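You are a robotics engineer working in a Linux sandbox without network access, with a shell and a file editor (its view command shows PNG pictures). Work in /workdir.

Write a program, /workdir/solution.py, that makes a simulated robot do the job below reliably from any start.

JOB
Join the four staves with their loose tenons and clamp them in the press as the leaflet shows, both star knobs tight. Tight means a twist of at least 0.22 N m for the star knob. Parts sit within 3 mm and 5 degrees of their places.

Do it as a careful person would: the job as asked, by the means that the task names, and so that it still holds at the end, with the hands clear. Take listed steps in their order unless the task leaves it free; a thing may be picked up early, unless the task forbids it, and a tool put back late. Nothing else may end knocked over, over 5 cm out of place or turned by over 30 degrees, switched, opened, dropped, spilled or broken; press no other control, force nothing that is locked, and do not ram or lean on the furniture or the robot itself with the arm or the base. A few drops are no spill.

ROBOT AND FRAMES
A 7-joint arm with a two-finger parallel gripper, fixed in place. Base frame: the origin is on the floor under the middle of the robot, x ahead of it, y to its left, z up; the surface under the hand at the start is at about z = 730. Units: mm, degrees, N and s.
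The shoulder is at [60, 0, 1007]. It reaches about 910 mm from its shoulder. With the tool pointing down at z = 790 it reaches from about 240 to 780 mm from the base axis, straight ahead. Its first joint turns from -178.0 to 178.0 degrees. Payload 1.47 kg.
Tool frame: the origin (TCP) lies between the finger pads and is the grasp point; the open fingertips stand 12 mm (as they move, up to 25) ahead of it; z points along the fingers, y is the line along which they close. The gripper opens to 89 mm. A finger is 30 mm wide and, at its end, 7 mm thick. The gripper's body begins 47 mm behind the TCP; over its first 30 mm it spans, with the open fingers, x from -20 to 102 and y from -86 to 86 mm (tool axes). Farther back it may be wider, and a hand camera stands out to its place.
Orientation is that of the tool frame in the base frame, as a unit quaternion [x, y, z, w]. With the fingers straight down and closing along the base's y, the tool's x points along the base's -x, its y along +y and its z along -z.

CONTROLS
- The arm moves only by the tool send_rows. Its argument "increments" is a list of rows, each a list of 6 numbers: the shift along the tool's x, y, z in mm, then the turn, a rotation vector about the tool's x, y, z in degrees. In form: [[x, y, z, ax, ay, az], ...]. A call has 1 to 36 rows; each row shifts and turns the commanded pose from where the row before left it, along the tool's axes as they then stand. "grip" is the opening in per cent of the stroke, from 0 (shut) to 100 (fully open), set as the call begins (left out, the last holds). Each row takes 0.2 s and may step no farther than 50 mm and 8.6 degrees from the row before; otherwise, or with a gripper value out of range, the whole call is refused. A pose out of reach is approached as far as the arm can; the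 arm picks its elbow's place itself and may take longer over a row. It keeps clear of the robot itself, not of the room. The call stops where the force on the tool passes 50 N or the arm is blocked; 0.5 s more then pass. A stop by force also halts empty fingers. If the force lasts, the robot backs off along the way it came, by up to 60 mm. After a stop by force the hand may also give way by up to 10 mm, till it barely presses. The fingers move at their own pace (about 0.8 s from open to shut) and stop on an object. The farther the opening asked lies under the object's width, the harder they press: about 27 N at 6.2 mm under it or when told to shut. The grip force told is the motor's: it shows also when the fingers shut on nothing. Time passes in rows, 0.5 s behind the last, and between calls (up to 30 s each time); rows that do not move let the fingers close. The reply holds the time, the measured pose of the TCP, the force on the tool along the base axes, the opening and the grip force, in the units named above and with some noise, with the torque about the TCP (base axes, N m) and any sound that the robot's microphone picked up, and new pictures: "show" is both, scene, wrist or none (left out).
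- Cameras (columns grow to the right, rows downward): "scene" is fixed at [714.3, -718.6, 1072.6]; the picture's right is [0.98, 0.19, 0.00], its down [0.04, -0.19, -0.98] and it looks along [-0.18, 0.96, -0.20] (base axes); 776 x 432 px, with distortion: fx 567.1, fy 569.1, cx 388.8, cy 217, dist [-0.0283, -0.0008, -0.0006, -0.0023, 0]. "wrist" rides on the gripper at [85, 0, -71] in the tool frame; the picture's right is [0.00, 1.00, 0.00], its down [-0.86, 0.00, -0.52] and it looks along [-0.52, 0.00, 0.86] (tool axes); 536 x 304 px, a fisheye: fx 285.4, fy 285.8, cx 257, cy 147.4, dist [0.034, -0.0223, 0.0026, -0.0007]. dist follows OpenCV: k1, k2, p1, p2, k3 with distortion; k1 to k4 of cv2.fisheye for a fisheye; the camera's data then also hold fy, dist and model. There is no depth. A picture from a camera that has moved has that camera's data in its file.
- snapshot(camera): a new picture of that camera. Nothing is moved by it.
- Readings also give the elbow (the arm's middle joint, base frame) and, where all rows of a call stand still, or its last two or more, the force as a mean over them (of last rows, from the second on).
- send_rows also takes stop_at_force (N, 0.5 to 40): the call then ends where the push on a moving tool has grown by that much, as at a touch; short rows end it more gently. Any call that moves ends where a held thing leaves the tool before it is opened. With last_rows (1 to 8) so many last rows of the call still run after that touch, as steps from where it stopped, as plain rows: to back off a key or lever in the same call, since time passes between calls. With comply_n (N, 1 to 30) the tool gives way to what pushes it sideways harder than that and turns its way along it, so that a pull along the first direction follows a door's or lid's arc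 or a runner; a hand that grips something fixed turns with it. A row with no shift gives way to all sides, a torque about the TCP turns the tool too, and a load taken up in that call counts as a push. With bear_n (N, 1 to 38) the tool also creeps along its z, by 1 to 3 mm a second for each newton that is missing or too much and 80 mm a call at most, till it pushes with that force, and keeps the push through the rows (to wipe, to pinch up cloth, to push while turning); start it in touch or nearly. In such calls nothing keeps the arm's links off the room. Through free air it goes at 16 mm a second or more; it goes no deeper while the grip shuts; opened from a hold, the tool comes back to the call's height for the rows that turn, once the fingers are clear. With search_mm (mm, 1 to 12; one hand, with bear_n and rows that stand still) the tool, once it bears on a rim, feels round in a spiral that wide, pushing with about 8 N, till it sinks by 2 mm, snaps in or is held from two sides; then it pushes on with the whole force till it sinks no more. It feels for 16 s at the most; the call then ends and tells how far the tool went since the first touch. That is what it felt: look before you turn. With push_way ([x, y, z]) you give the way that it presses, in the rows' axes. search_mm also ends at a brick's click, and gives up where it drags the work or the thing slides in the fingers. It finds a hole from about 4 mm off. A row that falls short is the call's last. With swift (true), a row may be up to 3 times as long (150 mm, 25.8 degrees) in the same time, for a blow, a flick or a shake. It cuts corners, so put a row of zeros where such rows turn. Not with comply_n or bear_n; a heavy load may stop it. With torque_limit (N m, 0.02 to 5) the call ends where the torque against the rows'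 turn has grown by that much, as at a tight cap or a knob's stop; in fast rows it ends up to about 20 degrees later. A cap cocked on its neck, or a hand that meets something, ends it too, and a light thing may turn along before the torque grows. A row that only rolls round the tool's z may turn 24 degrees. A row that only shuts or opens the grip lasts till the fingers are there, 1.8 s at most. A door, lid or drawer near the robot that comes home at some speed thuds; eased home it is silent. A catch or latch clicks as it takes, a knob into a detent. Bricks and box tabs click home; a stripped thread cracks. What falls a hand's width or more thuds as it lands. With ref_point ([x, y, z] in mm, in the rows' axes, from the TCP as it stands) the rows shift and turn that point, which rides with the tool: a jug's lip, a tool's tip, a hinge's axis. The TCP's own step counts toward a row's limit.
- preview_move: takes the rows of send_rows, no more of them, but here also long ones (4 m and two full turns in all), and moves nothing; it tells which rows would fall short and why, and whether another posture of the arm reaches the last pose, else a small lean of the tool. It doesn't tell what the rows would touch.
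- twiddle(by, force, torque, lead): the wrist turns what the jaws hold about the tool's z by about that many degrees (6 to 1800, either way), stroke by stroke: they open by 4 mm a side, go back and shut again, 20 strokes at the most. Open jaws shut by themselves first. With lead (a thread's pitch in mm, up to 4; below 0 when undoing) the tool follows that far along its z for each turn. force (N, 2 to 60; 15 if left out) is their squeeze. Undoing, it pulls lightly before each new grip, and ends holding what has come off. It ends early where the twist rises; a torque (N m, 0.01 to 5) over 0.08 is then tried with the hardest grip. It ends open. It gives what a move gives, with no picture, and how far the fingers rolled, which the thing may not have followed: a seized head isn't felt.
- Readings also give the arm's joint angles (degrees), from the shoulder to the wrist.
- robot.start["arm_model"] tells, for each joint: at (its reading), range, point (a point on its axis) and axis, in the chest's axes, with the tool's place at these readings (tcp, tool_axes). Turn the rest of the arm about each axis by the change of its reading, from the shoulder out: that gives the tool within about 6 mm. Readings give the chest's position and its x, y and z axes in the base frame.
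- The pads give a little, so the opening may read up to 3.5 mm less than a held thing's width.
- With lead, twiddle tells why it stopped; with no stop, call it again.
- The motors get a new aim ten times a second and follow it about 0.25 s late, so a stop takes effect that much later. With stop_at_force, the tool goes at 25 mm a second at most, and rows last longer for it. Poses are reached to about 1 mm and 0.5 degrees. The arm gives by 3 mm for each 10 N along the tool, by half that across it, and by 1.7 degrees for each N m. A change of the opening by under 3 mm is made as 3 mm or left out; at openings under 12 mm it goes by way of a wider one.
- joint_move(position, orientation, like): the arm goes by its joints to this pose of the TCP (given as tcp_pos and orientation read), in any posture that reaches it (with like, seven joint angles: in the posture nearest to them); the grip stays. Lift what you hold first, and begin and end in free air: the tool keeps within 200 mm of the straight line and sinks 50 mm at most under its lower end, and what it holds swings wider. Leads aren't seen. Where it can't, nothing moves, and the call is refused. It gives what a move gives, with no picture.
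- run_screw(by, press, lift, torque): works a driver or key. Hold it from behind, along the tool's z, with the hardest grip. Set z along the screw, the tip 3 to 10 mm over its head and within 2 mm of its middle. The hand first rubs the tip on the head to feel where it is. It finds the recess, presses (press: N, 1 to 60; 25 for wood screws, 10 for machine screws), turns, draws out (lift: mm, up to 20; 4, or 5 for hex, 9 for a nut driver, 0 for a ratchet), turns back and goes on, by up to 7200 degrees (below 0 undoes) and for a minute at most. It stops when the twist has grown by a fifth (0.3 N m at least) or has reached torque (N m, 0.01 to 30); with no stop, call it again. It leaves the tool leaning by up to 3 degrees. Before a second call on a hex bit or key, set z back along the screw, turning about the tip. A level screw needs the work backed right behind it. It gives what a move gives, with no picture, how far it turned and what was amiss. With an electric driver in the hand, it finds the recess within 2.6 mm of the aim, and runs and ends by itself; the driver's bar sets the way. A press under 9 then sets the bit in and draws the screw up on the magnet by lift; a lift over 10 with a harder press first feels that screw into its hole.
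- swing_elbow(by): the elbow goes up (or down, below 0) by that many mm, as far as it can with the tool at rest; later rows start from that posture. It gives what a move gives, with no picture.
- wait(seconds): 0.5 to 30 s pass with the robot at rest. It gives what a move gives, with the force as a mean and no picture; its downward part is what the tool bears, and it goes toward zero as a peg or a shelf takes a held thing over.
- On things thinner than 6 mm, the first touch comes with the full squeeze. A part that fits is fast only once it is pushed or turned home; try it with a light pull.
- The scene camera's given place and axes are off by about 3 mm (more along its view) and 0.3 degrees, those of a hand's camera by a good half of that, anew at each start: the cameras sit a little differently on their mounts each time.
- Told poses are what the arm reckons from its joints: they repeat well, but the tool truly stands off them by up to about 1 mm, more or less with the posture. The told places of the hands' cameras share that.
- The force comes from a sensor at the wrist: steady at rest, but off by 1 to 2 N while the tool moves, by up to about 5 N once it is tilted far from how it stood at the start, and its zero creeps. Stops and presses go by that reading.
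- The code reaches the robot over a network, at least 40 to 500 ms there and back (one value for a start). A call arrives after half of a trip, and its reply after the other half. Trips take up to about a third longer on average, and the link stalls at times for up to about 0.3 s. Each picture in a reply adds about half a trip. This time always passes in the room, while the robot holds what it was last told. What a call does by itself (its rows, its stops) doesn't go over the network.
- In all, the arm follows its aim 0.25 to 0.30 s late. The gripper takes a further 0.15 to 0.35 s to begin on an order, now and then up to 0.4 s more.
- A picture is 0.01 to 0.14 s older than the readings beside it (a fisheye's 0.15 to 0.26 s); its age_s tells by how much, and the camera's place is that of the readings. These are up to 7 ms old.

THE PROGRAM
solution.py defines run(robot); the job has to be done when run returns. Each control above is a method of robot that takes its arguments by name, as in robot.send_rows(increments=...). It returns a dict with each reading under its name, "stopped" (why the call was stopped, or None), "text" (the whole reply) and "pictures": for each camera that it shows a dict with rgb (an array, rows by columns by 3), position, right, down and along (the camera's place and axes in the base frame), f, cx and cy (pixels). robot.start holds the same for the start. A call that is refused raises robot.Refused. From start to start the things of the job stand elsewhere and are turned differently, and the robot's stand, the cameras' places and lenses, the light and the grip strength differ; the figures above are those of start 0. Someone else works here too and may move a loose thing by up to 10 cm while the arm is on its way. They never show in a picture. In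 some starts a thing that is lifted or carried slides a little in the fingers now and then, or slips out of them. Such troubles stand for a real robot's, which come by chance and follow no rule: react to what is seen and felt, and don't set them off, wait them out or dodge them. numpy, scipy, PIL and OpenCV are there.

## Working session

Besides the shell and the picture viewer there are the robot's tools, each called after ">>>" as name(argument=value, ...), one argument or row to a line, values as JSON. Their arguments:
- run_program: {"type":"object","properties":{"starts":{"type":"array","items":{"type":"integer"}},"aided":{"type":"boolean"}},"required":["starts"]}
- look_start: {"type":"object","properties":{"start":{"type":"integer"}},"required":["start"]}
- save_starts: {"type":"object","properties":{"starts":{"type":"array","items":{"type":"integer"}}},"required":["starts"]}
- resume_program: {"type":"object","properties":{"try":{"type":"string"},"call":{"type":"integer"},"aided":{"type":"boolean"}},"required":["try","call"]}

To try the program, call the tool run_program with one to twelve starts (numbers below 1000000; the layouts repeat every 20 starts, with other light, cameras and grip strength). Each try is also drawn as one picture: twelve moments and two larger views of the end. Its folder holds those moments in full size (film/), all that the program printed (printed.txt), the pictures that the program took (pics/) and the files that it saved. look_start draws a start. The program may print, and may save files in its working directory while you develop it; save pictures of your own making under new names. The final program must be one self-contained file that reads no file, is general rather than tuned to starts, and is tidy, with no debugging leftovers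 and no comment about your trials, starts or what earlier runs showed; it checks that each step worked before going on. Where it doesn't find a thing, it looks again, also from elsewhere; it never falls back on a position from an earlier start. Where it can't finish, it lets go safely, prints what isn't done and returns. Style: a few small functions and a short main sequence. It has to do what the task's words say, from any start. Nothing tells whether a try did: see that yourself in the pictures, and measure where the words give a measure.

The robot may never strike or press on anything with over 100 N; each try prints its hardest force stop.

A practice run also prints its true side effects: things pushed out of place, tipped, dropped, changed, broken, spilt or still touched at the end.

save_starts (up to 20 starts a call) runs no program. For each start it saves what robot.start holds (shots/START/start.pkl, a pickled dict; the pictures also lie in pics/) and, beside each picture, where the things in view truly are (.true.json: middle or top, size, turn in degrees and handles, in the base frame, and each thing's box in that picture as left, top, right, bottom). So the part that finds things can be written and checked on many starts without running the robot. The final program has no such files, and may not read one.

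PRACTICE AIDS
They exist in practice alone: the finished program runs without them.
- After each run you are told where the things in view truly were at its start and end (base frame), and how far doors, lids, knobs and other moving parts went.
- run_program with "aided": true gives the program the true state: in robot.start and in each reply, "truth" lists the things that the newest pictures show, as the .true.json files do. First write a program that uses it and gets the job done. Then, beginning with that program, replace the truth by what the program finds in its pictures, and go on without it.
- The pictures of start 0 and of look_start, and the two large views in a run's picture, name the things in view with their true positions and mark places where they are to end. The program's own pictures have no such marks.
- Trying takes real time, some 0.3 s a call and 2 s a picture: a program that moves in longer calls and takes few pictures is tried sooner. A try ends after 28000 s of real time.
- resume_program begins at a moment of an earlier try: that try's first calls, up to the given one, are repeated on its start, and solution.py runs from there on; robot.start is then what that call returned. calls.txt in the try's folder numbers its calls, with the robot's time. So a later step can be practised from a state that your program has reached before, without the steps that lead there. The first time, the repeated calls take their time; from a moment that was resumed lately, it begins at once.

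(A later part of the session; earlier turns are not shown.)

View /workdir/tmp/a.png

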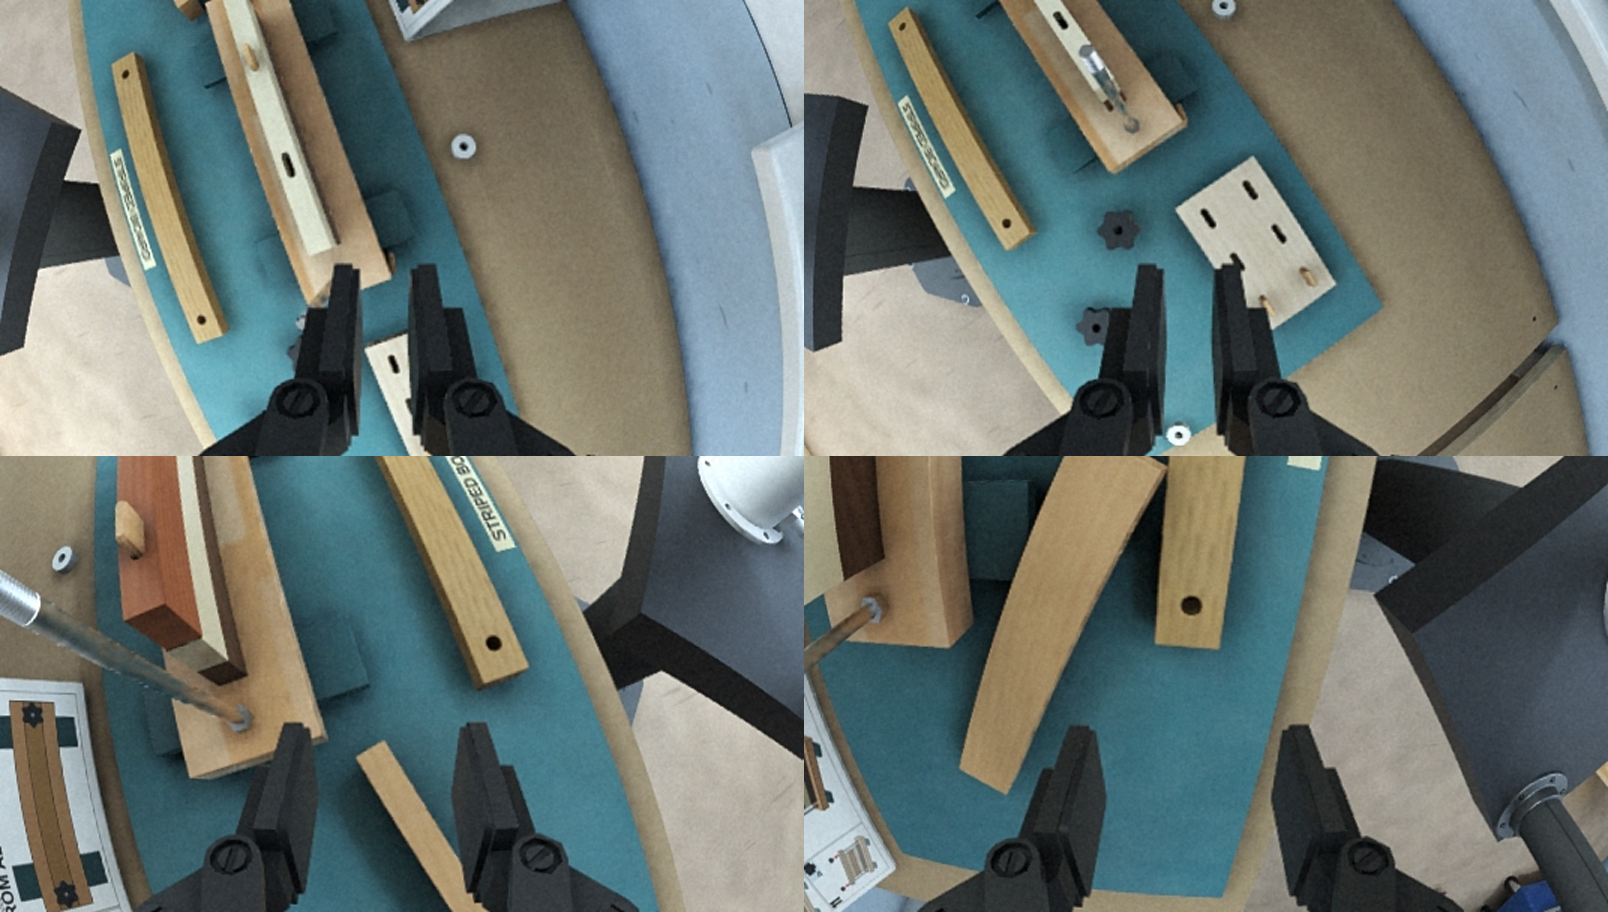

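```bash
cd /workdir; wc -l src/*.py; cat tmp/build.py; cat tmp/ed.py
```

```text
   89 src/a_geometry.py
  135 src/b_parts.py
   91 src/c_vision.py
  232 src/d_find.py
  130 src/e_arm.py
  159 src/f_plan.py
  169 src/g_look.py
  320 src/h_work.py
 1325 total
import sys,glob
s=''.join(open(f).read() for f in sorted(glob.glob('/workdir/src/[a-z]_*.py')))
for f in sys.argv[1:]: s+=open(f'/workdir/tmp/{f}.py').read()
open('/workdir/solution.py','w').write(s); compile(s,'s','exec'); print(s.count('\n'),'lines')
def sub(f,a,b):
    f='/workdir/src/'+f if '/' not in f else f
    s=open(f).read(); assert s.count(a)==1,(f,a,s.count(a)); open(f,'w').write(s.replace(a,b))
def func(f,name,new):
    import re
    f='/workdir/src/'+f; s=open(f).read()
    m=re.search(r'^def '+name+r'\(.*?(?=^\S|\Z)',s[:],re.S|re.M); 
    i=m.start(); j=re.compile(r'^\S',re.M).search(s,s.index('\n',i)+1); j=j.start() if j else len(s)
    open(f,'w').write(s[:i]+(new.strip('\n')+('\n\n\n' if j<len(s) else '\n') if new else '')+s[j:])
```

```bash
cd /workdir; cat src/a_geometry.py src/b_parts.py src/c_vision.py
```

```text
"""Stack four staves with loose tenons in the panel press; clamp them with bar, spacers and knobs.

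Poses are 4x4 matrices in the base frame (mm, degrees). A thing's own frame lies in the middle
of its top face, with x along its length and z up.
"""
from contextlib import suppress
from copy import copy
from dataclasses import dataclass
from functools import cache
from itertools import product, takewhile
from typing import NamedTuple

import cv2
import numpy as np
from numpy.linalg import inv, norm
from scipy.spatial.transform import Rotation


class Trouble(Exception):
    """A step did not work out."""


def expect(condition, complaint):
    if not condition:
        raise Trouble(complaint)


# ---------------------------------------------------------------- geometry

def rigid(rotation, position):
    pose = np.eye(4)
    pose[:3, :3], pose[:3, 3] = rotation, position
    return pose


def frame(x=0, y=0, z=0, yaw=0, pitch=0, roll=0):
    return rigid(Rotation.from_euler("ZYX", [yaw, pitch, roll], degrees=True).as_matrix(), [x, y, z])


def from_row(row):
    """The pose for a shift and a rotation vector."""
    return rigid(cv2.Rodrigues(np.radians(row[3:]))[0], row[:3])


def to_row(pose):
    return np.r_[pose[:3, 3], Rotation.from_matrix(pose[:3, :3]).as_rotvec(degrees=True)]


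def apply(pose, points):
    return points @ pose[:3, :3].T + pose[:3, 3]


def raised(pose, height):
    return frame(z=height) @ pose


def apart(pose, other):
    return norm((pose - other)[:3, 3])


def unit(vectors):
    return vectors / (norm(vectors, axis=-1, keepdims=True) + 1e-9)


def heading(vector):
    return np.degrees(np.arctan2(vector[1], vector[0]))


def tilt(pose):
    return np.degrees(np.arccos(np.clip(pose[2, 2], -1, 1)))


def lattice(*spans, spacing=9):
    """Points that fill a box, given its span along each axis."""
    return np.array(list(product(*(np.linspace(a, b, 2 + int(abs(b - a) / spacing)) for a, b in spans))))


def rectangle(length, width):
    return np.array([[1, -1], [1, 1], [-1, 1], [-1, -1]]) * [length / 2, width / 2]


def circle(diameter, sides=16, lobes=0):
    angle = np.arange(sides) * 2 * np.pi / sides
    return (diameter / 2 + lobes * np.cos(6 * angle))[:, None] * np.c_[np.cos(angle), np.sin(angle)]


def oblong(length, width):
    end = circle(width, 8)[[6, 7, 0, 1, 2]] + [(length - width) / 2, 0]
    return np.r_[end, -end]


# ---------------------------------------------------------------- the parts and the job

def prism_edges(outline, wall):
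    """Samples on the edges of an upright prism: point, tangent and the normals of both faces."""
    up, samples = np.array([0, 0, 1.0]), []
    corners = np.c_[outline, np.zeros(len(outline))]
    for before, corner, after in zip(np.roll(corners, 1, 0), corners, np.roll(corners, -1, 0)):
        along, count = unit(after - corner), max(1, int(norm(after - corner) ** 0.6))
        side, last_side = np.cross(along, up), np.cross(unit(corner - before), up)
        tops = corner + np.outer((np.arange(count) + 0.8) / (count + 0.6), after - corner)
        samples += [[top, along, up, side if wall else up] for top in tops]
        if wall:
            samples += [[top - wall * up, along, -up, side] for top in tops]
            samples += [[corner - share * wall * up, up, last_side, side] for share in (0.25, 0.5, 0.75)]
    return np.array(samples)


def moved_edges(pose, edges):
    return edges @ pose[:3, :3].T + np.r_[pose[None, :3, 3], np.zeros((3, 3))]


class Shape:
    """A prism with holes in its top and bottom faces.

    colour: log brightness, log red/green and log green/blue, all against those of the mat.
    wall: how much of the height shows as a side wall. bite: how far the fingers reach down it.
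    extras: further solid boxes, as (middle, size).
    """

    def __init__(self, outline, height, colour, holes=(), holes_below=(), wall=None, bite=0, extras=()):
        self.outline, self.height, self.colour, self.bite = outline, height, np.float32(colour), bite
        self.length, self.width = np.ptp(outline, axis=0)
        self.round, self.long = self.length < 1.2 * self.width, self.length > 200
        self.lobed = self.round and np.ptp(norm(outline, axis=1)) > 1
        self.holes, self.holes_below, self.wall = holes, holes_below, wall or height
        self.edges = np.concatenate([prism_edges(outline, self.wall), *(prism_edges(hole, 0) for hole in holes),
                                     *(moved_edges(self.face(2), prism_edges(hole, 0)) for hole in holes_below)])
        self.boxes = [((0, 0, -height / 2), (self.length, self.width, height)), *extras]

    def face(self, quarter):
        """The frame of the top (0), the bottom (2) or a side (1, 3), with z pointing out of it."""
        return frame(z=-self.height / 2, roll=90 * quarter) @ frame(z=(self.height, self.width)[quarter % 2] / 2)

    def joined(self, *others):
        """This shape with others set on it, each given as (shape, pose)."""
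        whole = copy(self)
        for shape, pose in others:
            whole.edges = np.r_[whole.edges, moved_edges(pose, shape.edges)]
            whole.boxes = whole.boxes + [(apply(pose, np.array(middle)), size) for middle, size in shape.boxes]
        return whole

    def points(self):
        return np.r_[self.edges[:, 0], [[0, 0, -self.height]]]


def pair(outline, x):
    return [outline + [x, 0], outline - [x, 0]] if x else []


def stave(height, mortises_above, mortises_below, colour):
    mortise = oblong(20.6, 6.6)
    return Shape(rectangle(228, 18), height, colour, pair(mortise, mortises_above), pair(mortise, mortises_below), bite=22)


def star_knob(colour):
    star = Shape(circle(37, 36, lobes=2.4), 13, colour, [BORE], bite=15)
    knob = star.joined((Shape(circle(18, 12), 10, colour, (), [BORE]), frame(z=-13)))
    knob.height = 23
    return knob


ROD_X, ROD_HEIGHT, BORE = 138, 185, circle(9.4, 8)
RODS = [(Shape(circle(8, 12), ROD_HEIGHT, (0, 0, 0)), frame(x, 0, ROD_HEIGHT)) for x in (-ROD_X, ROD_X)]
FEET = [((x, 0, -36), (50, 150, 12)) for x in (-110, 110)]
WALL_AND_WINDOW = [((-740, 93, 0), (4000, 200, 2000)), ((0, 70, 500), (1200, 200, 1000)), ((0, 45, 10), (1200, 200, 20))]
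SHAPES = {
    "sill": Shape(rectangle(1200, 200), 30, (0, 0, 0), extras=WALL_AND_WINDOW),
    "mat": Shape(rectangle(860, 330), 10, (0, 0, 0), extras=[((0, 0, -60), (3000, 3000, 100))]),
    "leaflet": Shape(rectangle(420, 297), 100, (0.7, 0.41, 0.09), wall=0.5, extras=[((0, 0, 0), (420, 297, 8))]),
    "press": Shape(rectangle(320, 80), 42, (0.63, 0.56, 0.30), [rectangle(228.8, 18.8)], wall=30, extras=FEET).joined(*RODS),
    "block": Shape(rectangle(150, 90), 17, (0.53, 0.51, 0.20)),
    "walnut": stave(42, 70, 0, (-0.24, 0.65, 0.22)),
    "maple": stave(34, 45, 70, (0.87, 0.43, 0.17)),
    "cherry": stave(36, 80, 45, (0.06, 0.92, 0.40)),
    "beech": stave(38, 0, 80, (0.58, 0.60, 0.37)),
    "bar": Shape(rectangle(320, 32), 22, (0.35, 0.61, 0.45), *[pair(circle(10.6, 8), ROD_X)] * 2, bite=17),
    "tenon": Shape(oblong(20, 6), 30, (0.38, 0.62, 0.36), bite=12.5),
    "spacer": Shape(circle(24), 10, (0.74, 0.40, 0.07), [BORE], [BORE], bite=7.5),
    "knob": star_knob((-0.58, 0.37, 0.02)),
}
STAVES, EITHER_WAY_UP = {"walnut", "maple", "cherry", "beech"}, {"bar", "tenon", "spacer"}
SOCKETS = [frame(x, y, 18) for x in (-50, 0, 50) for y in (-24, 24)]
SILL_FROM_MAT = frame(740, 405, 248)


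@dataclass(eq=False)
class Thing:
    """Something on the table.

    base: the thing that it sits in or on and moves with. tries: how often it was sent for.
    missed: it was not where it seemed to be.
    """
    name: str
    pose: np.ndarray
    base: "Thing" = None
    tries: int = 0
    missed: bool = False

    @property
    def shape(self):
        return SHAPES[self.name]


class Step(NamedTuple):
    """A part's top goes to (x, 0, z) in the frame of a landmark; its slot, tenons or rods take it in by depth."""
    part: str
    landmark: str
    x: float
    z: float
    depth: float


BOARD = [
    Step("walnut", "press", 0, 30, 12), Step("tenon", "walnut", -70, 15, 15), Step("tenon", "walnut", 70, 15, 15),
    Step("maple", "press", 0, 64, 15), Step("tenon", "maple", -45, 15, 15), Step("tenon", "maple", 45, 15, 15),
    Step("cherry", "press", 0, 100, 15), Step("tenon", "cherry", -80, 15, 15), Step("tenon", "cherry", 80, 15, 15),
    Step("beech", "press", 0, 138, 15),
]
CLAMP = [
    Step("bar", "press", 0, 160, 47),
    Step("spacer", "press", -ROD_X, 170, 25), Step("spacer", "press", ROD_X, 170, 25),
    Step("knob", "press", -ROD_X, 201, 7.5), Step("knob", "press", ROD_X, 201, 7.5),
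]


# ---------------------------------------------------------------- fitting shapes to pictures

class View:
    """A wrist picture in colours relative to the mat's, and the pose of the camera that took it."""

    def __init__(self, picture, camera):
        self.lens, self.camera = picture, camera
        self.image = cv2.GaussianBlur(picture["rgb"].astype(np.float32), (0, 0), 0.6) + 10
        red, green, blue = self.image.transpose(2, 0, 1)
        teal = (green > 1.15 * red) & (green ** 2 > 1.15 * red * blue)
        self.shows_mat = teal.mean() > 0.02
        self.image /= np.median(self.image[teal], 0) if self.shows_mat else np.float32([66, 99, 105])

    def hide(self, points):
        """Blank out what lies behind a solid with these points."""
        hull = cv2.convexHull(np.int32(self.pixels(apply(inv(self.camera), points)).round()))
        cv2.fillConvexPoly(self.image, hull, (np.nan,) * 3)

    def pixels(self, points):
        """Fisheye projection of points given in the camera's frame."""
        angle = np.arctan2(norm(points[..., :2], axis=-1), points[..., 2])
        radius = angle * np.polyval([*self.lens["dist"][3::-1], 1], angle ** 2)
        scale, centre = [self.lens["f"], self.lens["fy"]], [self.lens["cx"], self.lens["cy"]]
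        return np.float32(unit(points[..., :2]) * radius[..., None] * scale + centre)

    def sample(self, points):
        return cv2.remap(self.image, self.pixels(points), None, cv2.INTER_LINEAR, borderValue=(np.nan,) * 3)


def strongest_steps(colours, places, reach):
    """For rows of colours sampled at half-pixel places: where each row's edge is, and how clear (0 to 1)."""
    slope = norm(colours[:, 2:] - colours[:, :-2], axis=2)
    before, here, after, places = slope[:, :-2], slope[:, 1:-1], slope[:, 2:], places[2:-2]
    contrast = np.where((here >= before) & (here >= after), here / colours[:, 2:-2].mean(2), 0)
    best = np.arange(len(here)), (contrast / (contrast + 0.15) * np.exp(-0.7 * (places / reach) ** 2)).argmax(1)
    fraction = np.clip((after - before)[best] / ((2 * here - before - after)[best] + 1e-6), -1, 1)
    return places[best[1]] + fraction / 4, contrast[best] ** 2 / (contrast[best] ** 2 + 0.1 ** 2)


def unblocked(points, eye, boxes):
    """Which points are seen from the eye past all the boxes."""
    middles, sizes = np.array(boxes).transpose(1, 0, 2)[:, :, None]
    ends = [(middles + side * (sizes / 2 - 1) - points) / (eye - points + 1e-9) for side in (-1, 1)]
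    return np.all(np.maximum(np.minimum(*ends).max(2), 0) > np.maximum(*ends).min(2), axis=0)


def edge_offsets(view, shape, pose, reach):
    """Search across the visible edges of a thing, whose pose is given in the camera's frame.

    Returns for each sample the offset of the edge in pixels, its clarity, and how that offset
    answers to a small move of the thing (6 values) and of the camera (6 more).
    """
    points, tangents, *faces = shape.edges.transpose(1, 0, 2)
    rays = points - inv(pose)[:3, 3]
    facing = sum((rays * face).sum(1) < 0 for face in faces)
    shown = (facing == 1) | (facing == 2) & (np.abs(tangents[:, 2]) < 0.5)
    if len(shape.boxes) > 1:
        shown &= unblocked(points, inv(pose)[:3, 3], shape.boxes)
    points, across = points[shown], unit(np.cross(rays, tangents))[shown]
    pixel = norm(rays[shown], axis=1, keepdims=True) / view.lens["f"]
    places = np.arange(-reach - 1, reach + 1.1, 0.5)
    colours = view.sample(apply(pose, points[:, None] + (across * pixel)[:, None] * places[:, None]))
    seen = np.isfinite(colours).all((1, 2))
    turned = across @ pose[:3, :3].T
    answer = np.c_[across, np.radians(np.cross(points, across)),
                   -turned, -np.radians(np.cross(apply(pose, points), turned))] / pixel
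    return *strongest_steps(colours[seen], places, reach), answer[seen]


def fit(views, shape, guess, spread, reaches=(6, 4, 3, 2, 2)):
    """Pull a shape's edges onto those in the views.

    spread: how far the guess (6 values) and the camera's mount (6 more, if given) may be off.
    Returns the share of the edges that were met, along both level axes, the pose, and the mount's correction.
    """
    free, change, prior = len(spread), np.zeros(12), np.diag(1 / np.square(spread))
    for reach in reaches:
        pose, mount = guess @ from_row(change[:6]), from_row(change[6:])
        found = [edge_offsets(view, shape, inv(view.camera @ mount) @ pose, reach) for view in views]
        offset, clarity, answer = (np.concatenate(column) for column in zip(*found))
        answer, step = answer[:, :free], np.zeros(free)
        for width in reach * np.array([1, 0.5, 0.25, 0.2]):
            weighted = answer.T * clarity / (1 + ((offset - answer @ step) / width) ** 2) ** 2
            step = np.linalg.solve(weighted @ answer + prior, weighted @ offset - prior @ change[:free])
        change[:free] += step
    met = clarity * np.exp(-(offset - answer @ step) ** 2)
    level = np.delete(unit(answer[:, :3]) ** 2, np.abs(guess[2, :3]).argmax(), 1)
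    share = np.sqrt(np.prod((met @ level + met.sum() / (2 * len(met) + 10)) / (level.sum(0) + 1)))
    return share, guess @ from_row(change[:6]), from_row(change[6:])
```

```bash
cd /workdir; cat src/d_find.py src/e_arm.py
```

```text
# ---------------------------------------------------------------- finding things

TABLE_HEIGHT, SHOULDER = 730, np.array([60, 0, 0])
COLOUR_AXES = np.float32([[1 / 3, 1 / 3, 1 / 3], [1, -1, 0], [0, 1, -1]])
# Pairs of points just inside and just outside the outline of a tenon that lies flat.
TENON_RIM = np.array([[(12, y), (18, y)] for y in (-6, 0, 6)] + [[(x, 7), (x, 13)] for x in (-11, -4, 4, 11)])
TENON_RIM = np.r_[TENON_RIM, -TENON_RIM]


def score_of(entry):
    return entry[0]


def best_of(scored):
    return max(scored, key=score_of)[1]


def room(points, things, upward=4):
    """How far each point stays from the things; a gap above a thing counts `upward` times."""
    gaps = np.full(len(points), 1e3)
    for thing in things:
        local = apply(inv(thing.pose), points)
        for middle, size in thing.shape.boxes:
            outside = np.maximum(np.abs(local - middle) - np.divide(size, 2), 0) * [1, 1, upward]
            gaps = np.minimum(gaps, norm(outside, axis=1))
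    return gaps


def grid(plane, span, cell):
    return apply(plane, np.dstack(np.meshgrid(*(np.arange(-side / 2, side / 2, cell) for side in span), [0])))


def blend(views, points, measure, unseen):
    """A measure of the colours that the views show at a grid of points; the closer views count more."""
    total, weights = unseen * 0.02, 0.02
    for view in views:
        seen = np.float32(apply(inv(view.camera), points))
        value = measure(np.log(view.sample(seen)) @ COLOUR_AXES.T)
        weight = np.isfinite(value) * (400 / norm(seen, axis=2)) ** 4
        total, weights = total + np.nan_to_num(value) * weight, weights + weight
    return np.float32(total / weights)


def colour_map(views, colour, points):
    """How well the views agree that the points of a grid have this colour (0 to 1)."""
    def likeness(colours):
        off = (colours - colour) / np.float32([0.25, 0.06, 0.06])
        return np.log(0.1 + np.exp(-0.5 * (off ** 2).sum(2)))

    return np.exp(blend(views, points, likeness, np.log(0.1))) - 0.1


def stand_out(picture, outline):
    """How far a face of this outline (in cells) would stand out from its surroundings, at each cell."""
    half = int(np.abs(outline).max()) + 7
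    face = np.zeros((2 * half + 1,) * 2, np.float32)
    cv2.fillPoly(face, [np.int32(16 * (outline + half))], 1, shift=4)
    rim = cv2.dilate(face, np.ones((9, 9))) - cv2.dilate(face, np.ones((3, 3)))
    inside, around = (cv2.filter2D(picture, -1, k / k.sum()) for k in (face, rim))
    return inside * (1 - around) ** 2


def spots(views, colour, outline, plane, span, allowed=lambda points: True, cell=3):
    """The likeliest places of a face with this colour and outline in a rectangle of a plane, as (score, pose)."""
    points = grid(plane, span, cell)
    picture = colour_map(views, colour, points)
    length, width = np.ptp(outline, axis=0)
    yaws = [0] if length < 1.2 * width else np.arange(0, 180, 3)
    scores = np.array([stand_out(picture, outline @ frame(yaw=-yaw)[:2, :2] / cell) for yaw in yaws])
    best = (scores.max(0).ravel() * allowed(points.reshape(-1, 3))).reshape(picture.shape)
    enough = max(0.05, 0.4 * best.max())
    for _ in range(8):
        score, (column, row) = cv2.minMaxLoc(best)[1::2]
        if score > enough:
            yield score, rigid(plane[:3, :3], points[row, column]) @ frame(yaw=yaws[scores[:, row, column].argmax()])
        cv2.circle(best, (column, row), int(max(length / 3, 30) / cell), 0, -1)


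def ground(points, things):
    """The height of the upright things under each point."""
    heights = np.zeros(len(points))
    for thing in things:
        local = apply(inv(thing.pose), points)
        for middle, size in thing.shape.boxes if tilt(thing.pose) < 5 else ():
            over = np.all(np.abs(local - middle)[:, :2] < np.divide(size[:2], 2) - 2, axis=1)
            heights = np.maximum(heights, over * (thing.pose[2, 3] + middle[2] + size[2] / 2))
    return heights


def set_down(shape, middle, level):
    """The pose of a shape whose middle has this place and turn, once it has sunk onto a level or onto levels per point."""
    pose = middle @ frame(z=shape.height / 2)
    return raised(pose, np.max(level - apply(pose, shape.points())[:, 2]))


def ring_guesses(shape, spot, others):
    """The ways in which a spacer or a knob may rest at a spot: flat, leaning, on its rim or on its back."""
    ways = [(0, 0)] + [(yaw, lean) for yaw in range(0, 360, 30) for lean in (44, 90)]
    phases = {0: (0,), 44: (0,), 90: (0,)}
    if shape.lobed:
        ways, phases = ways + [(0, 180)], {0: (0, 20, 40), 44: (0, 30), 90: (30,), 180: (0, 20, 40)}
    spot = frame(*spot[:3, 3], heading(spot[:3, 3] - SHOULDER))
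    levels = np.unique(ground(apply(spot, np.c_[circle(shape.length + 8), np.zeros(16)]), others))
    return [set_down(shape, spot @ frame(yaw=yaw, pitch=lean) @ frame(yaw=phase), level)
            for yaw, lean in ways for phase in phases[lean] for level in levels[:2]]


def bar_guesses(shape, spot, turn, others):
    """The ways in which an oblong thing, turned so, may rest near a spot: level, or with one end up on something."""
    def on_ground(middle):
        return set_down(shape, middle, ground(apply(middle @ frame(z=shape.height / 2), shape.points()), others))

    leans = np.arange(-15, 16, 1.5) if shape.long and shape.bite and abs(turn[2, 0]) < 0.5 else (0,)
    reach = np.array([-8, 0, 8]) * (1 if shape.length > 100 else 0.4)
    return [min((on_ground(spot @ frame(x, 0.6 * y, pitch=lean) @ turn) for lean in leans),
                key=lambda pose: pose[2, 3] - pose[2, 2] * shape.height / 2) for x, y in product(reach, reach)]


def lies_flat(pose):
    return np.abs(pose[2, :3]).max() > np.cos(np.radians(1.2))


def refit(views, shape, guess):
    """(share of edges met, pose) of a thing near a guess; what lies flat stays so."""
    up = np.abs(guess[2, :3]).round()
    spread = np.r_[4 - 3.9 * up, 0.001 + 8 * up] if lies_flat(guess) else [4, 4, 4, 6, 6, 8]
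    return fit(views, shape, guess, spread)[:2]


def nearest(views, pose, count=3):
    return sorted(views, key=lambda view: apart(view.camera, pose))[:count]


def find_tenon(views, others, plane, span, cell=1.5):
    """(score, pose) of a tenon that lies flat: an oblong that is lighter and warmer than its surroundings all round."""
    shape, points = SHAPES["tenon"], grid(plane, span, cell)
    level = ground(points.reshape(-1, 3), others).reshape(points.shape[:2])
    points[..., 2] = level + shape.width
    glow = cv2.GaussianBlur(blend(views, points, lambda colours: colours @ np.float32([1, 0, 4]), 3), (3, 3), 0)
    free = (cv2.dilate(level, np.ones((11, 11))) < level + 12) & (apply(inv(others[0].pose), points)[..., 1] > -200)
    likely = free * np.where(level > plane[2, 3] + 23, 0.7, 1) * (colour_map(views, shape.colour, points) + 0.01) ** 0.2
    found = []
    for yaw in range(0, 180, 10):
        offsets = np.int32((TENON_RIM @ frame(yaw=-yaw)[:2, :2] / cell).round())
        steps = np.array([np.subtract(*(np.roll(glow, -offset, (1, 0)) for offset in across)) for across in offsets]).clip(0)
        score, (column, row) = cv2.minMaxLoc(np.exp(np.log(0.03 + steps / (steps + 0.1)).mean(0)) * likely)[1::2]
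        middle = rigid(plane[:3, :3], points[row, column] - [0, 0, shape.width / 2]) @ frame(yaw=yaw + 90, roll=90)
        found.append((score, (score, middle @ frame(z=shape.height / 2))))
    score, pose = best_of(found)
    return score ** 1.6, refit(nearest(views, pose), shape, pose)[1]


def find(views, name, others, around=None, lifts=(0,)):
    """(share of edges met, pose) of a thing that is none of the others, anywhere by the mat or around a pose.

    lifts: how far above the mat it may lie.
    """
    shape, mat = SHAPES[name], others[0]
    plane, span = mat.pose @ frame(0, 90, -4), (1200, 660)
    if around is not None:
        plane[:2, 3], span = around[:2, 3], (shape.length + 300,) * 2
    if name == "tenon":
        return find_tenon(views, others, plane, span)
    postures = [(frame(), shape.outline, shape.height + lift) for lift in lifts]
    if shape.bite and not shape.round:
        postures += [(frame(roll=90), rectangle(shape.length, shape.height), shape.width + lift) for lift in lifts]
    if name in STAVES:
        postures += [(frame(pitch=end), rectangle(shape.height, shape.width), shape.length) for end in (90, -90)]

    def allowed(points):
        free = [room(points + [0, 0, rise], others[1:], 1) > 0.4 * shape.width for rise in (6, 90)]
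        free += [norm((points - twin.pose[:3, 3])[:, :2], axis=1) > shape.width for twin in others if twin.name == name]
        return np.all(free, axis=0) & (apply(inv(mat.pose), points)[:, 1] > -200)

    found = [(0, (0, None))]
    for turn, outline, height in postures:
        for score, spot in spots(views, shape.colour, outline, raised(plane, height), span, allowed):
            for guess in ring_guesses(shape, spot, others) if shape.round else bar_guesses(shape, spot, turn, others):
                met, pose = refit(nearest(views, spot), shape, guess)
                points = apply(pose, shape.points())
                rests = abs(np.min(points[:, 2] - ground(points, others))) < 3 and lies_flat(guess) == lies_flat(pose)
                if rests and allowed(points.mean(0)[None])[0]:
                    found.append((met * score ** 0.3 * (1 if lies_flat(pose) else 0.9), (met, pose)))
    return best_of(found)


def brightness(view, points):
    """The log brightness of points against the mat's; nan where the view does not show them."""
    return np.log(view.sample(apply(inv(view.camera), points)[None])[0]).mean(1)


def fills_hole(views, tenon):
    """Whether a tenon stands at this pose; if not, its dark hole shows."""
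    return any(brightness(view, apply(tenon, np.outer([0, -7, -15], [0, 0, 1]))).min() > -0.18 for view in views)


def darkness_of_holes(views, shape, pose):
    """How well a stave's mortises show where this pose would have them."""
    total = 0
    for view, (quarter, holes) in product(views, ((0, shape.holes), (2, shape.holes_below))):
        face = pose @ shape.face(quarter)
        for hole in holes:
            points = apply(face, np.r_[hole.mean(0), 0] + np.outer([0, -18, 18], [1, 0, 0]))
            (inside, *beside), ray = brightness(view, points), view.camera[:3, 3] - points[0]
            weight = max(unit(ray) @ face[:3, 2] - 0.2, 0) * (400 / norm(ray)) ** 2
            total += weight * np.nan_to_num(0.82 - np.exp(inside - np.mean(beside)))
    return total


def find_mat(views):
    """The mat, with its y pointing away from the robot."""
    shape, fits = SHAPES["mat"], []
    for _, spot in spots(views, shape.colour, shape.outline, frame(300, 0, TABLE_HEIGHT + shape.height), (1600, 2000), cell=10):
        spot = spot @ frame(yaw=180 * (spot[:2, 1] @ spot[:2, 3] < 0))
        fits += [fit(views, shape, spot @ frame(x, y, yaw=yaw), [15, 15, 0.3, 0.001, 0.001, 3], (12, 8, 5, 3, 2))
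                 for x, y, yaw in product((-12, 0, 12), (-8, 8), (-1.5, 1.5))]
    expect(fits, "the mat is not in sight")
    return Thing("mat", best_of(fits))


def find_leaflet(views, mat):
    """The leaflet that leans behind the mat, found by where its paper begins: a list of one thing, or none."""
    shape = SHAPES["leaflet"]
    points = grid(mat.pose @ frame(0, 240, -8), (1400, 240), 3)
    strip = cv2.blur(colour_map(views, shape.colour, points), (int(shape.length / 3), 6), borderType=cv2.BORDER_CONSTANT)
    score, (column, row) = cv2.minMaxLoc(strip[6:] - 2 * strip[:-6])[1::2]
    foot = rigid(mat.pose[:3, :3], points[row + 3, column])
    fits = [fit(views, shape, foot @ frame(x, roll=63) @ frame(y=shape.width / 2), [20, 3, 5, 0.3, 0.1, 1], (10, 7, 5, 3, 2))
            for x in range(-30, 31, 15)]
    return [Thing("leaflet", best_of(fits))] if score > 0.08 else []


# ---------------------------------------------------------------- the arm and its hand

STROKE = 89
STILL = [0.0] * 6


def fingertip(opening):
    return 25 - 13 * (opening / STROKE) ** 3


@cache
def hand_points(opening):
    """Points that fill the fingers, their links, the gripper's body, the camera and the wrist, in the tool's frame."""
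    gap, tip = opening / 2, fingertip(opening)
    half = [((-15, 15), (gap, gap + 7), (tip - 13, tip)), ((-15, 15), (gap, gap + 14), (-12, tip - 13)),
            ((-15, 15), (gap, gap + 20), (-22, -12)), ((-15, 15), (gap, gap + 32), (-32, -20)),
            ((-15, 15), (0, 52 + 0.39 * opening), (-75, -32)), ((-35, 35), (0, 50), (-150, -45)),
            ((-56, -35), (0, 18), (-120, -82)), ((72, 108), (0, 18), (-100, -62))]
    points = np.concatenate([lattice(*spans) for spans in half])
    return np.r_[points, points * [1, -1, 1], lattice((-45, 45), (-45, 45), (-260, -150), spacing=31)]


class Arm:
    """The robot, with its latest readings, the pose it was last told, the part in its hand and the walls it keeps off."""

    def __init__(self, robot):
        self.robot, self.model = robot, {key: np.array(value) for key, value in robot.start["arm_model"].items()}
        self.chest = rigid(np.transpose(robot.start["chest axes"]), robot.start["chest position"])
        self.part, self.hold, self.walls = None, None, []
        self.read(robot.start)
        camera = robot.start["pictures"]["wrist"]
        axes = Rotation.from_matrix([camera[axis] for axis in ("right", "down", "along")]).as_matrix().T
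        self.aim, self.mount = self.pose, inv(self.pose) @ rigid(axes, camera["position"])

    def read(self, reply):
        self.pose = rigid(Rotation.from_quat(reply["orientation"]).as_matrix(), reply["tcp_pos"])
        self.opening, self.squeezing, self.twist = reply["opening"], reply["finger_force"] > 5, reply["moment"][2]
        self.angles, self.stopped = np.array(reply["joint angles"]), reply["stopped"] or ""
        if self.stopped:
            self.aim = self.pose
        if self.part and ("left the tool" in self.stopped or self.opening < 3):
            part, self.part = self.part, None
            if norm((self.pose - part.pose)[:2, 3]) > 40:
                part.pose, part.base, part.missed = self.pose @ inv(self.hold), None, True
            raise Trouble(f"the {part.name} slipped out of the fingers")

    def call(self, control, **arguments):
        self.read(getattr(self.robot, control)(**arguments))

    def load(self):
        """Points that fill the held part, in the tool's frame."""
        return apply(inv(self.hold), self.part.shape.points()) if self.part else np.zeros((0, 3))

    def chain(self, angles):
        """The tool's pose at these joint angles, and a point and the direction of each joint's axis."""
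        pose, points, axes = self.chest, [], []
        for point, axis, turn in zip(self.model["point"], self.model["axis"], angles - self.model["at"]):
            points.append(apply(pose, point))
            axes.append(pose[:3, :3] @ axis)
            spin = cv2.Rodrigues(axis * np.radians(turn))[0]
            pose = pose @ rigid(spin, point - spin @ point)
        return pose @ rigid(self.model["tool_axes"].T, self.model["tcp"]), np.array(points), np.array(axes)

    def solve(self, goal):
        """Joint angles for a pose, with the elbow up and well short of stretched; None if there are none."""
        azimuth = heading(goal[:3, 3] - SHOULDER)
        angles = np.array([azimuth, 10, 0, 100, 0, 60, (azimuth - heading(goal[:, 1]) + 90) % 360 - 180])
        free, (low, high) = [0, 1, 3, 4, 5, 6], self.model["range"].T
        for _ in range(25):
            pose, points, axes = self.chain(angles)
            error = np.r_[(goal - pose)[:3, 3], 200 * cv2.Rodrigues(goal[:3, :3] @ pose[:3, :3].T)[0].ravel()]
            if norm(error) < 0.5:
                angles[6] = (angles[6] + 180) % 360 - 180
                return angles if angles[3] > 36 and np.all((low + 3 < angles) & (angles < high - 3)) else None
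            slopes = np.c_[np.cross(axes, pose[:3, 3] - points), 200 * axes][free]
            step = np.degrees(np.linalg.solve(slopes @ slopes.T + 25 * np.eye(6), slopes @ error))
            angles[free] += step * min(1, 20 / np.abs(step).max())
        return None

    def send(self, rows, **options):
        self.call("send_rows", increments=np.array(rows).tolist(), **options)

    def glide(self, *poses, step=50, turn=8, **options):
        """Go through the poses in straight lines, in one call."""
        rows = []
        for pose in poses:
            change = to_row(inv(self.aim) @ pose)
            count = int(max(norm(change[:3]) / step, norm(change[3:]) / turn)) + 1
            way = [from_row(change * index / count) for index in range(count + 1)]
            rows += [to_row(inv(here) @ there) for here, there in zip(way, way[1:])]
            self.aim = pose
        self.send(rows + [STILL], **options)

    def go(self, *poses, **options):
        """Glide through free air and make sure of the last pose."""
        self.glide(*poses, **options)
        if not self.stopped and apart(self.pose, poses[-1]) > 1.5:
            self.aim = self.pose
            self.glide(poses[-1], **options)
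        expect(not self.stopped and apart(self.pose, poses[-1]) < 4, "the hand was held up on its way")

    def swing(self, goal):
        """Go by the joints; close to the robot's own body the last bit goes in a straight line. Returns whether it can."""
        turn, outward = Rotation.from_matrix(goal[:3, :3]).as_quat(), unit((goal[:3, 3] - SHOULDER)[:2])
        for shift in range(0, 150, 30):
            self.aim = stop = frame(*shift * outward) @ goal
            with suppress(self.robot.Refused):
                if (angles := self.solve(stop)) is not None:
                    self.call("joint_move", position=stop[:3, 3].tolist(), orientation=turn.tolist(), like=angles.tolist())
                    expect(apart(self.pose, stop) < 10, "the arm was held up on its way")
                    if shift:
                        self.go(goal)
                    return True
        return False

    def grip(self, opening):
        self.send([STILL], grip=min(100, 100 * opening / STROKE))

    def look(self):
        """A view past the fingers and their load."""
        self.call("wait", seconds=0.5)
        view = View(self.robot.snapshot(camera="wrist")["pictures"]["wrist"], self.pose @ self.mount)
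        finger = lattice((-17, 17), (self.opening / 2 - 1, self.opening / 2 + 22), (-45, fingertip(self.opening) + 2))
        for side in (1, -1):
            view.hide(apply(self.pose, finger * [1, side, 1]))
        if self.part:
            view.hide(apply(self.pose, self.load() * [1, 1.2, 1]))
        return view
```

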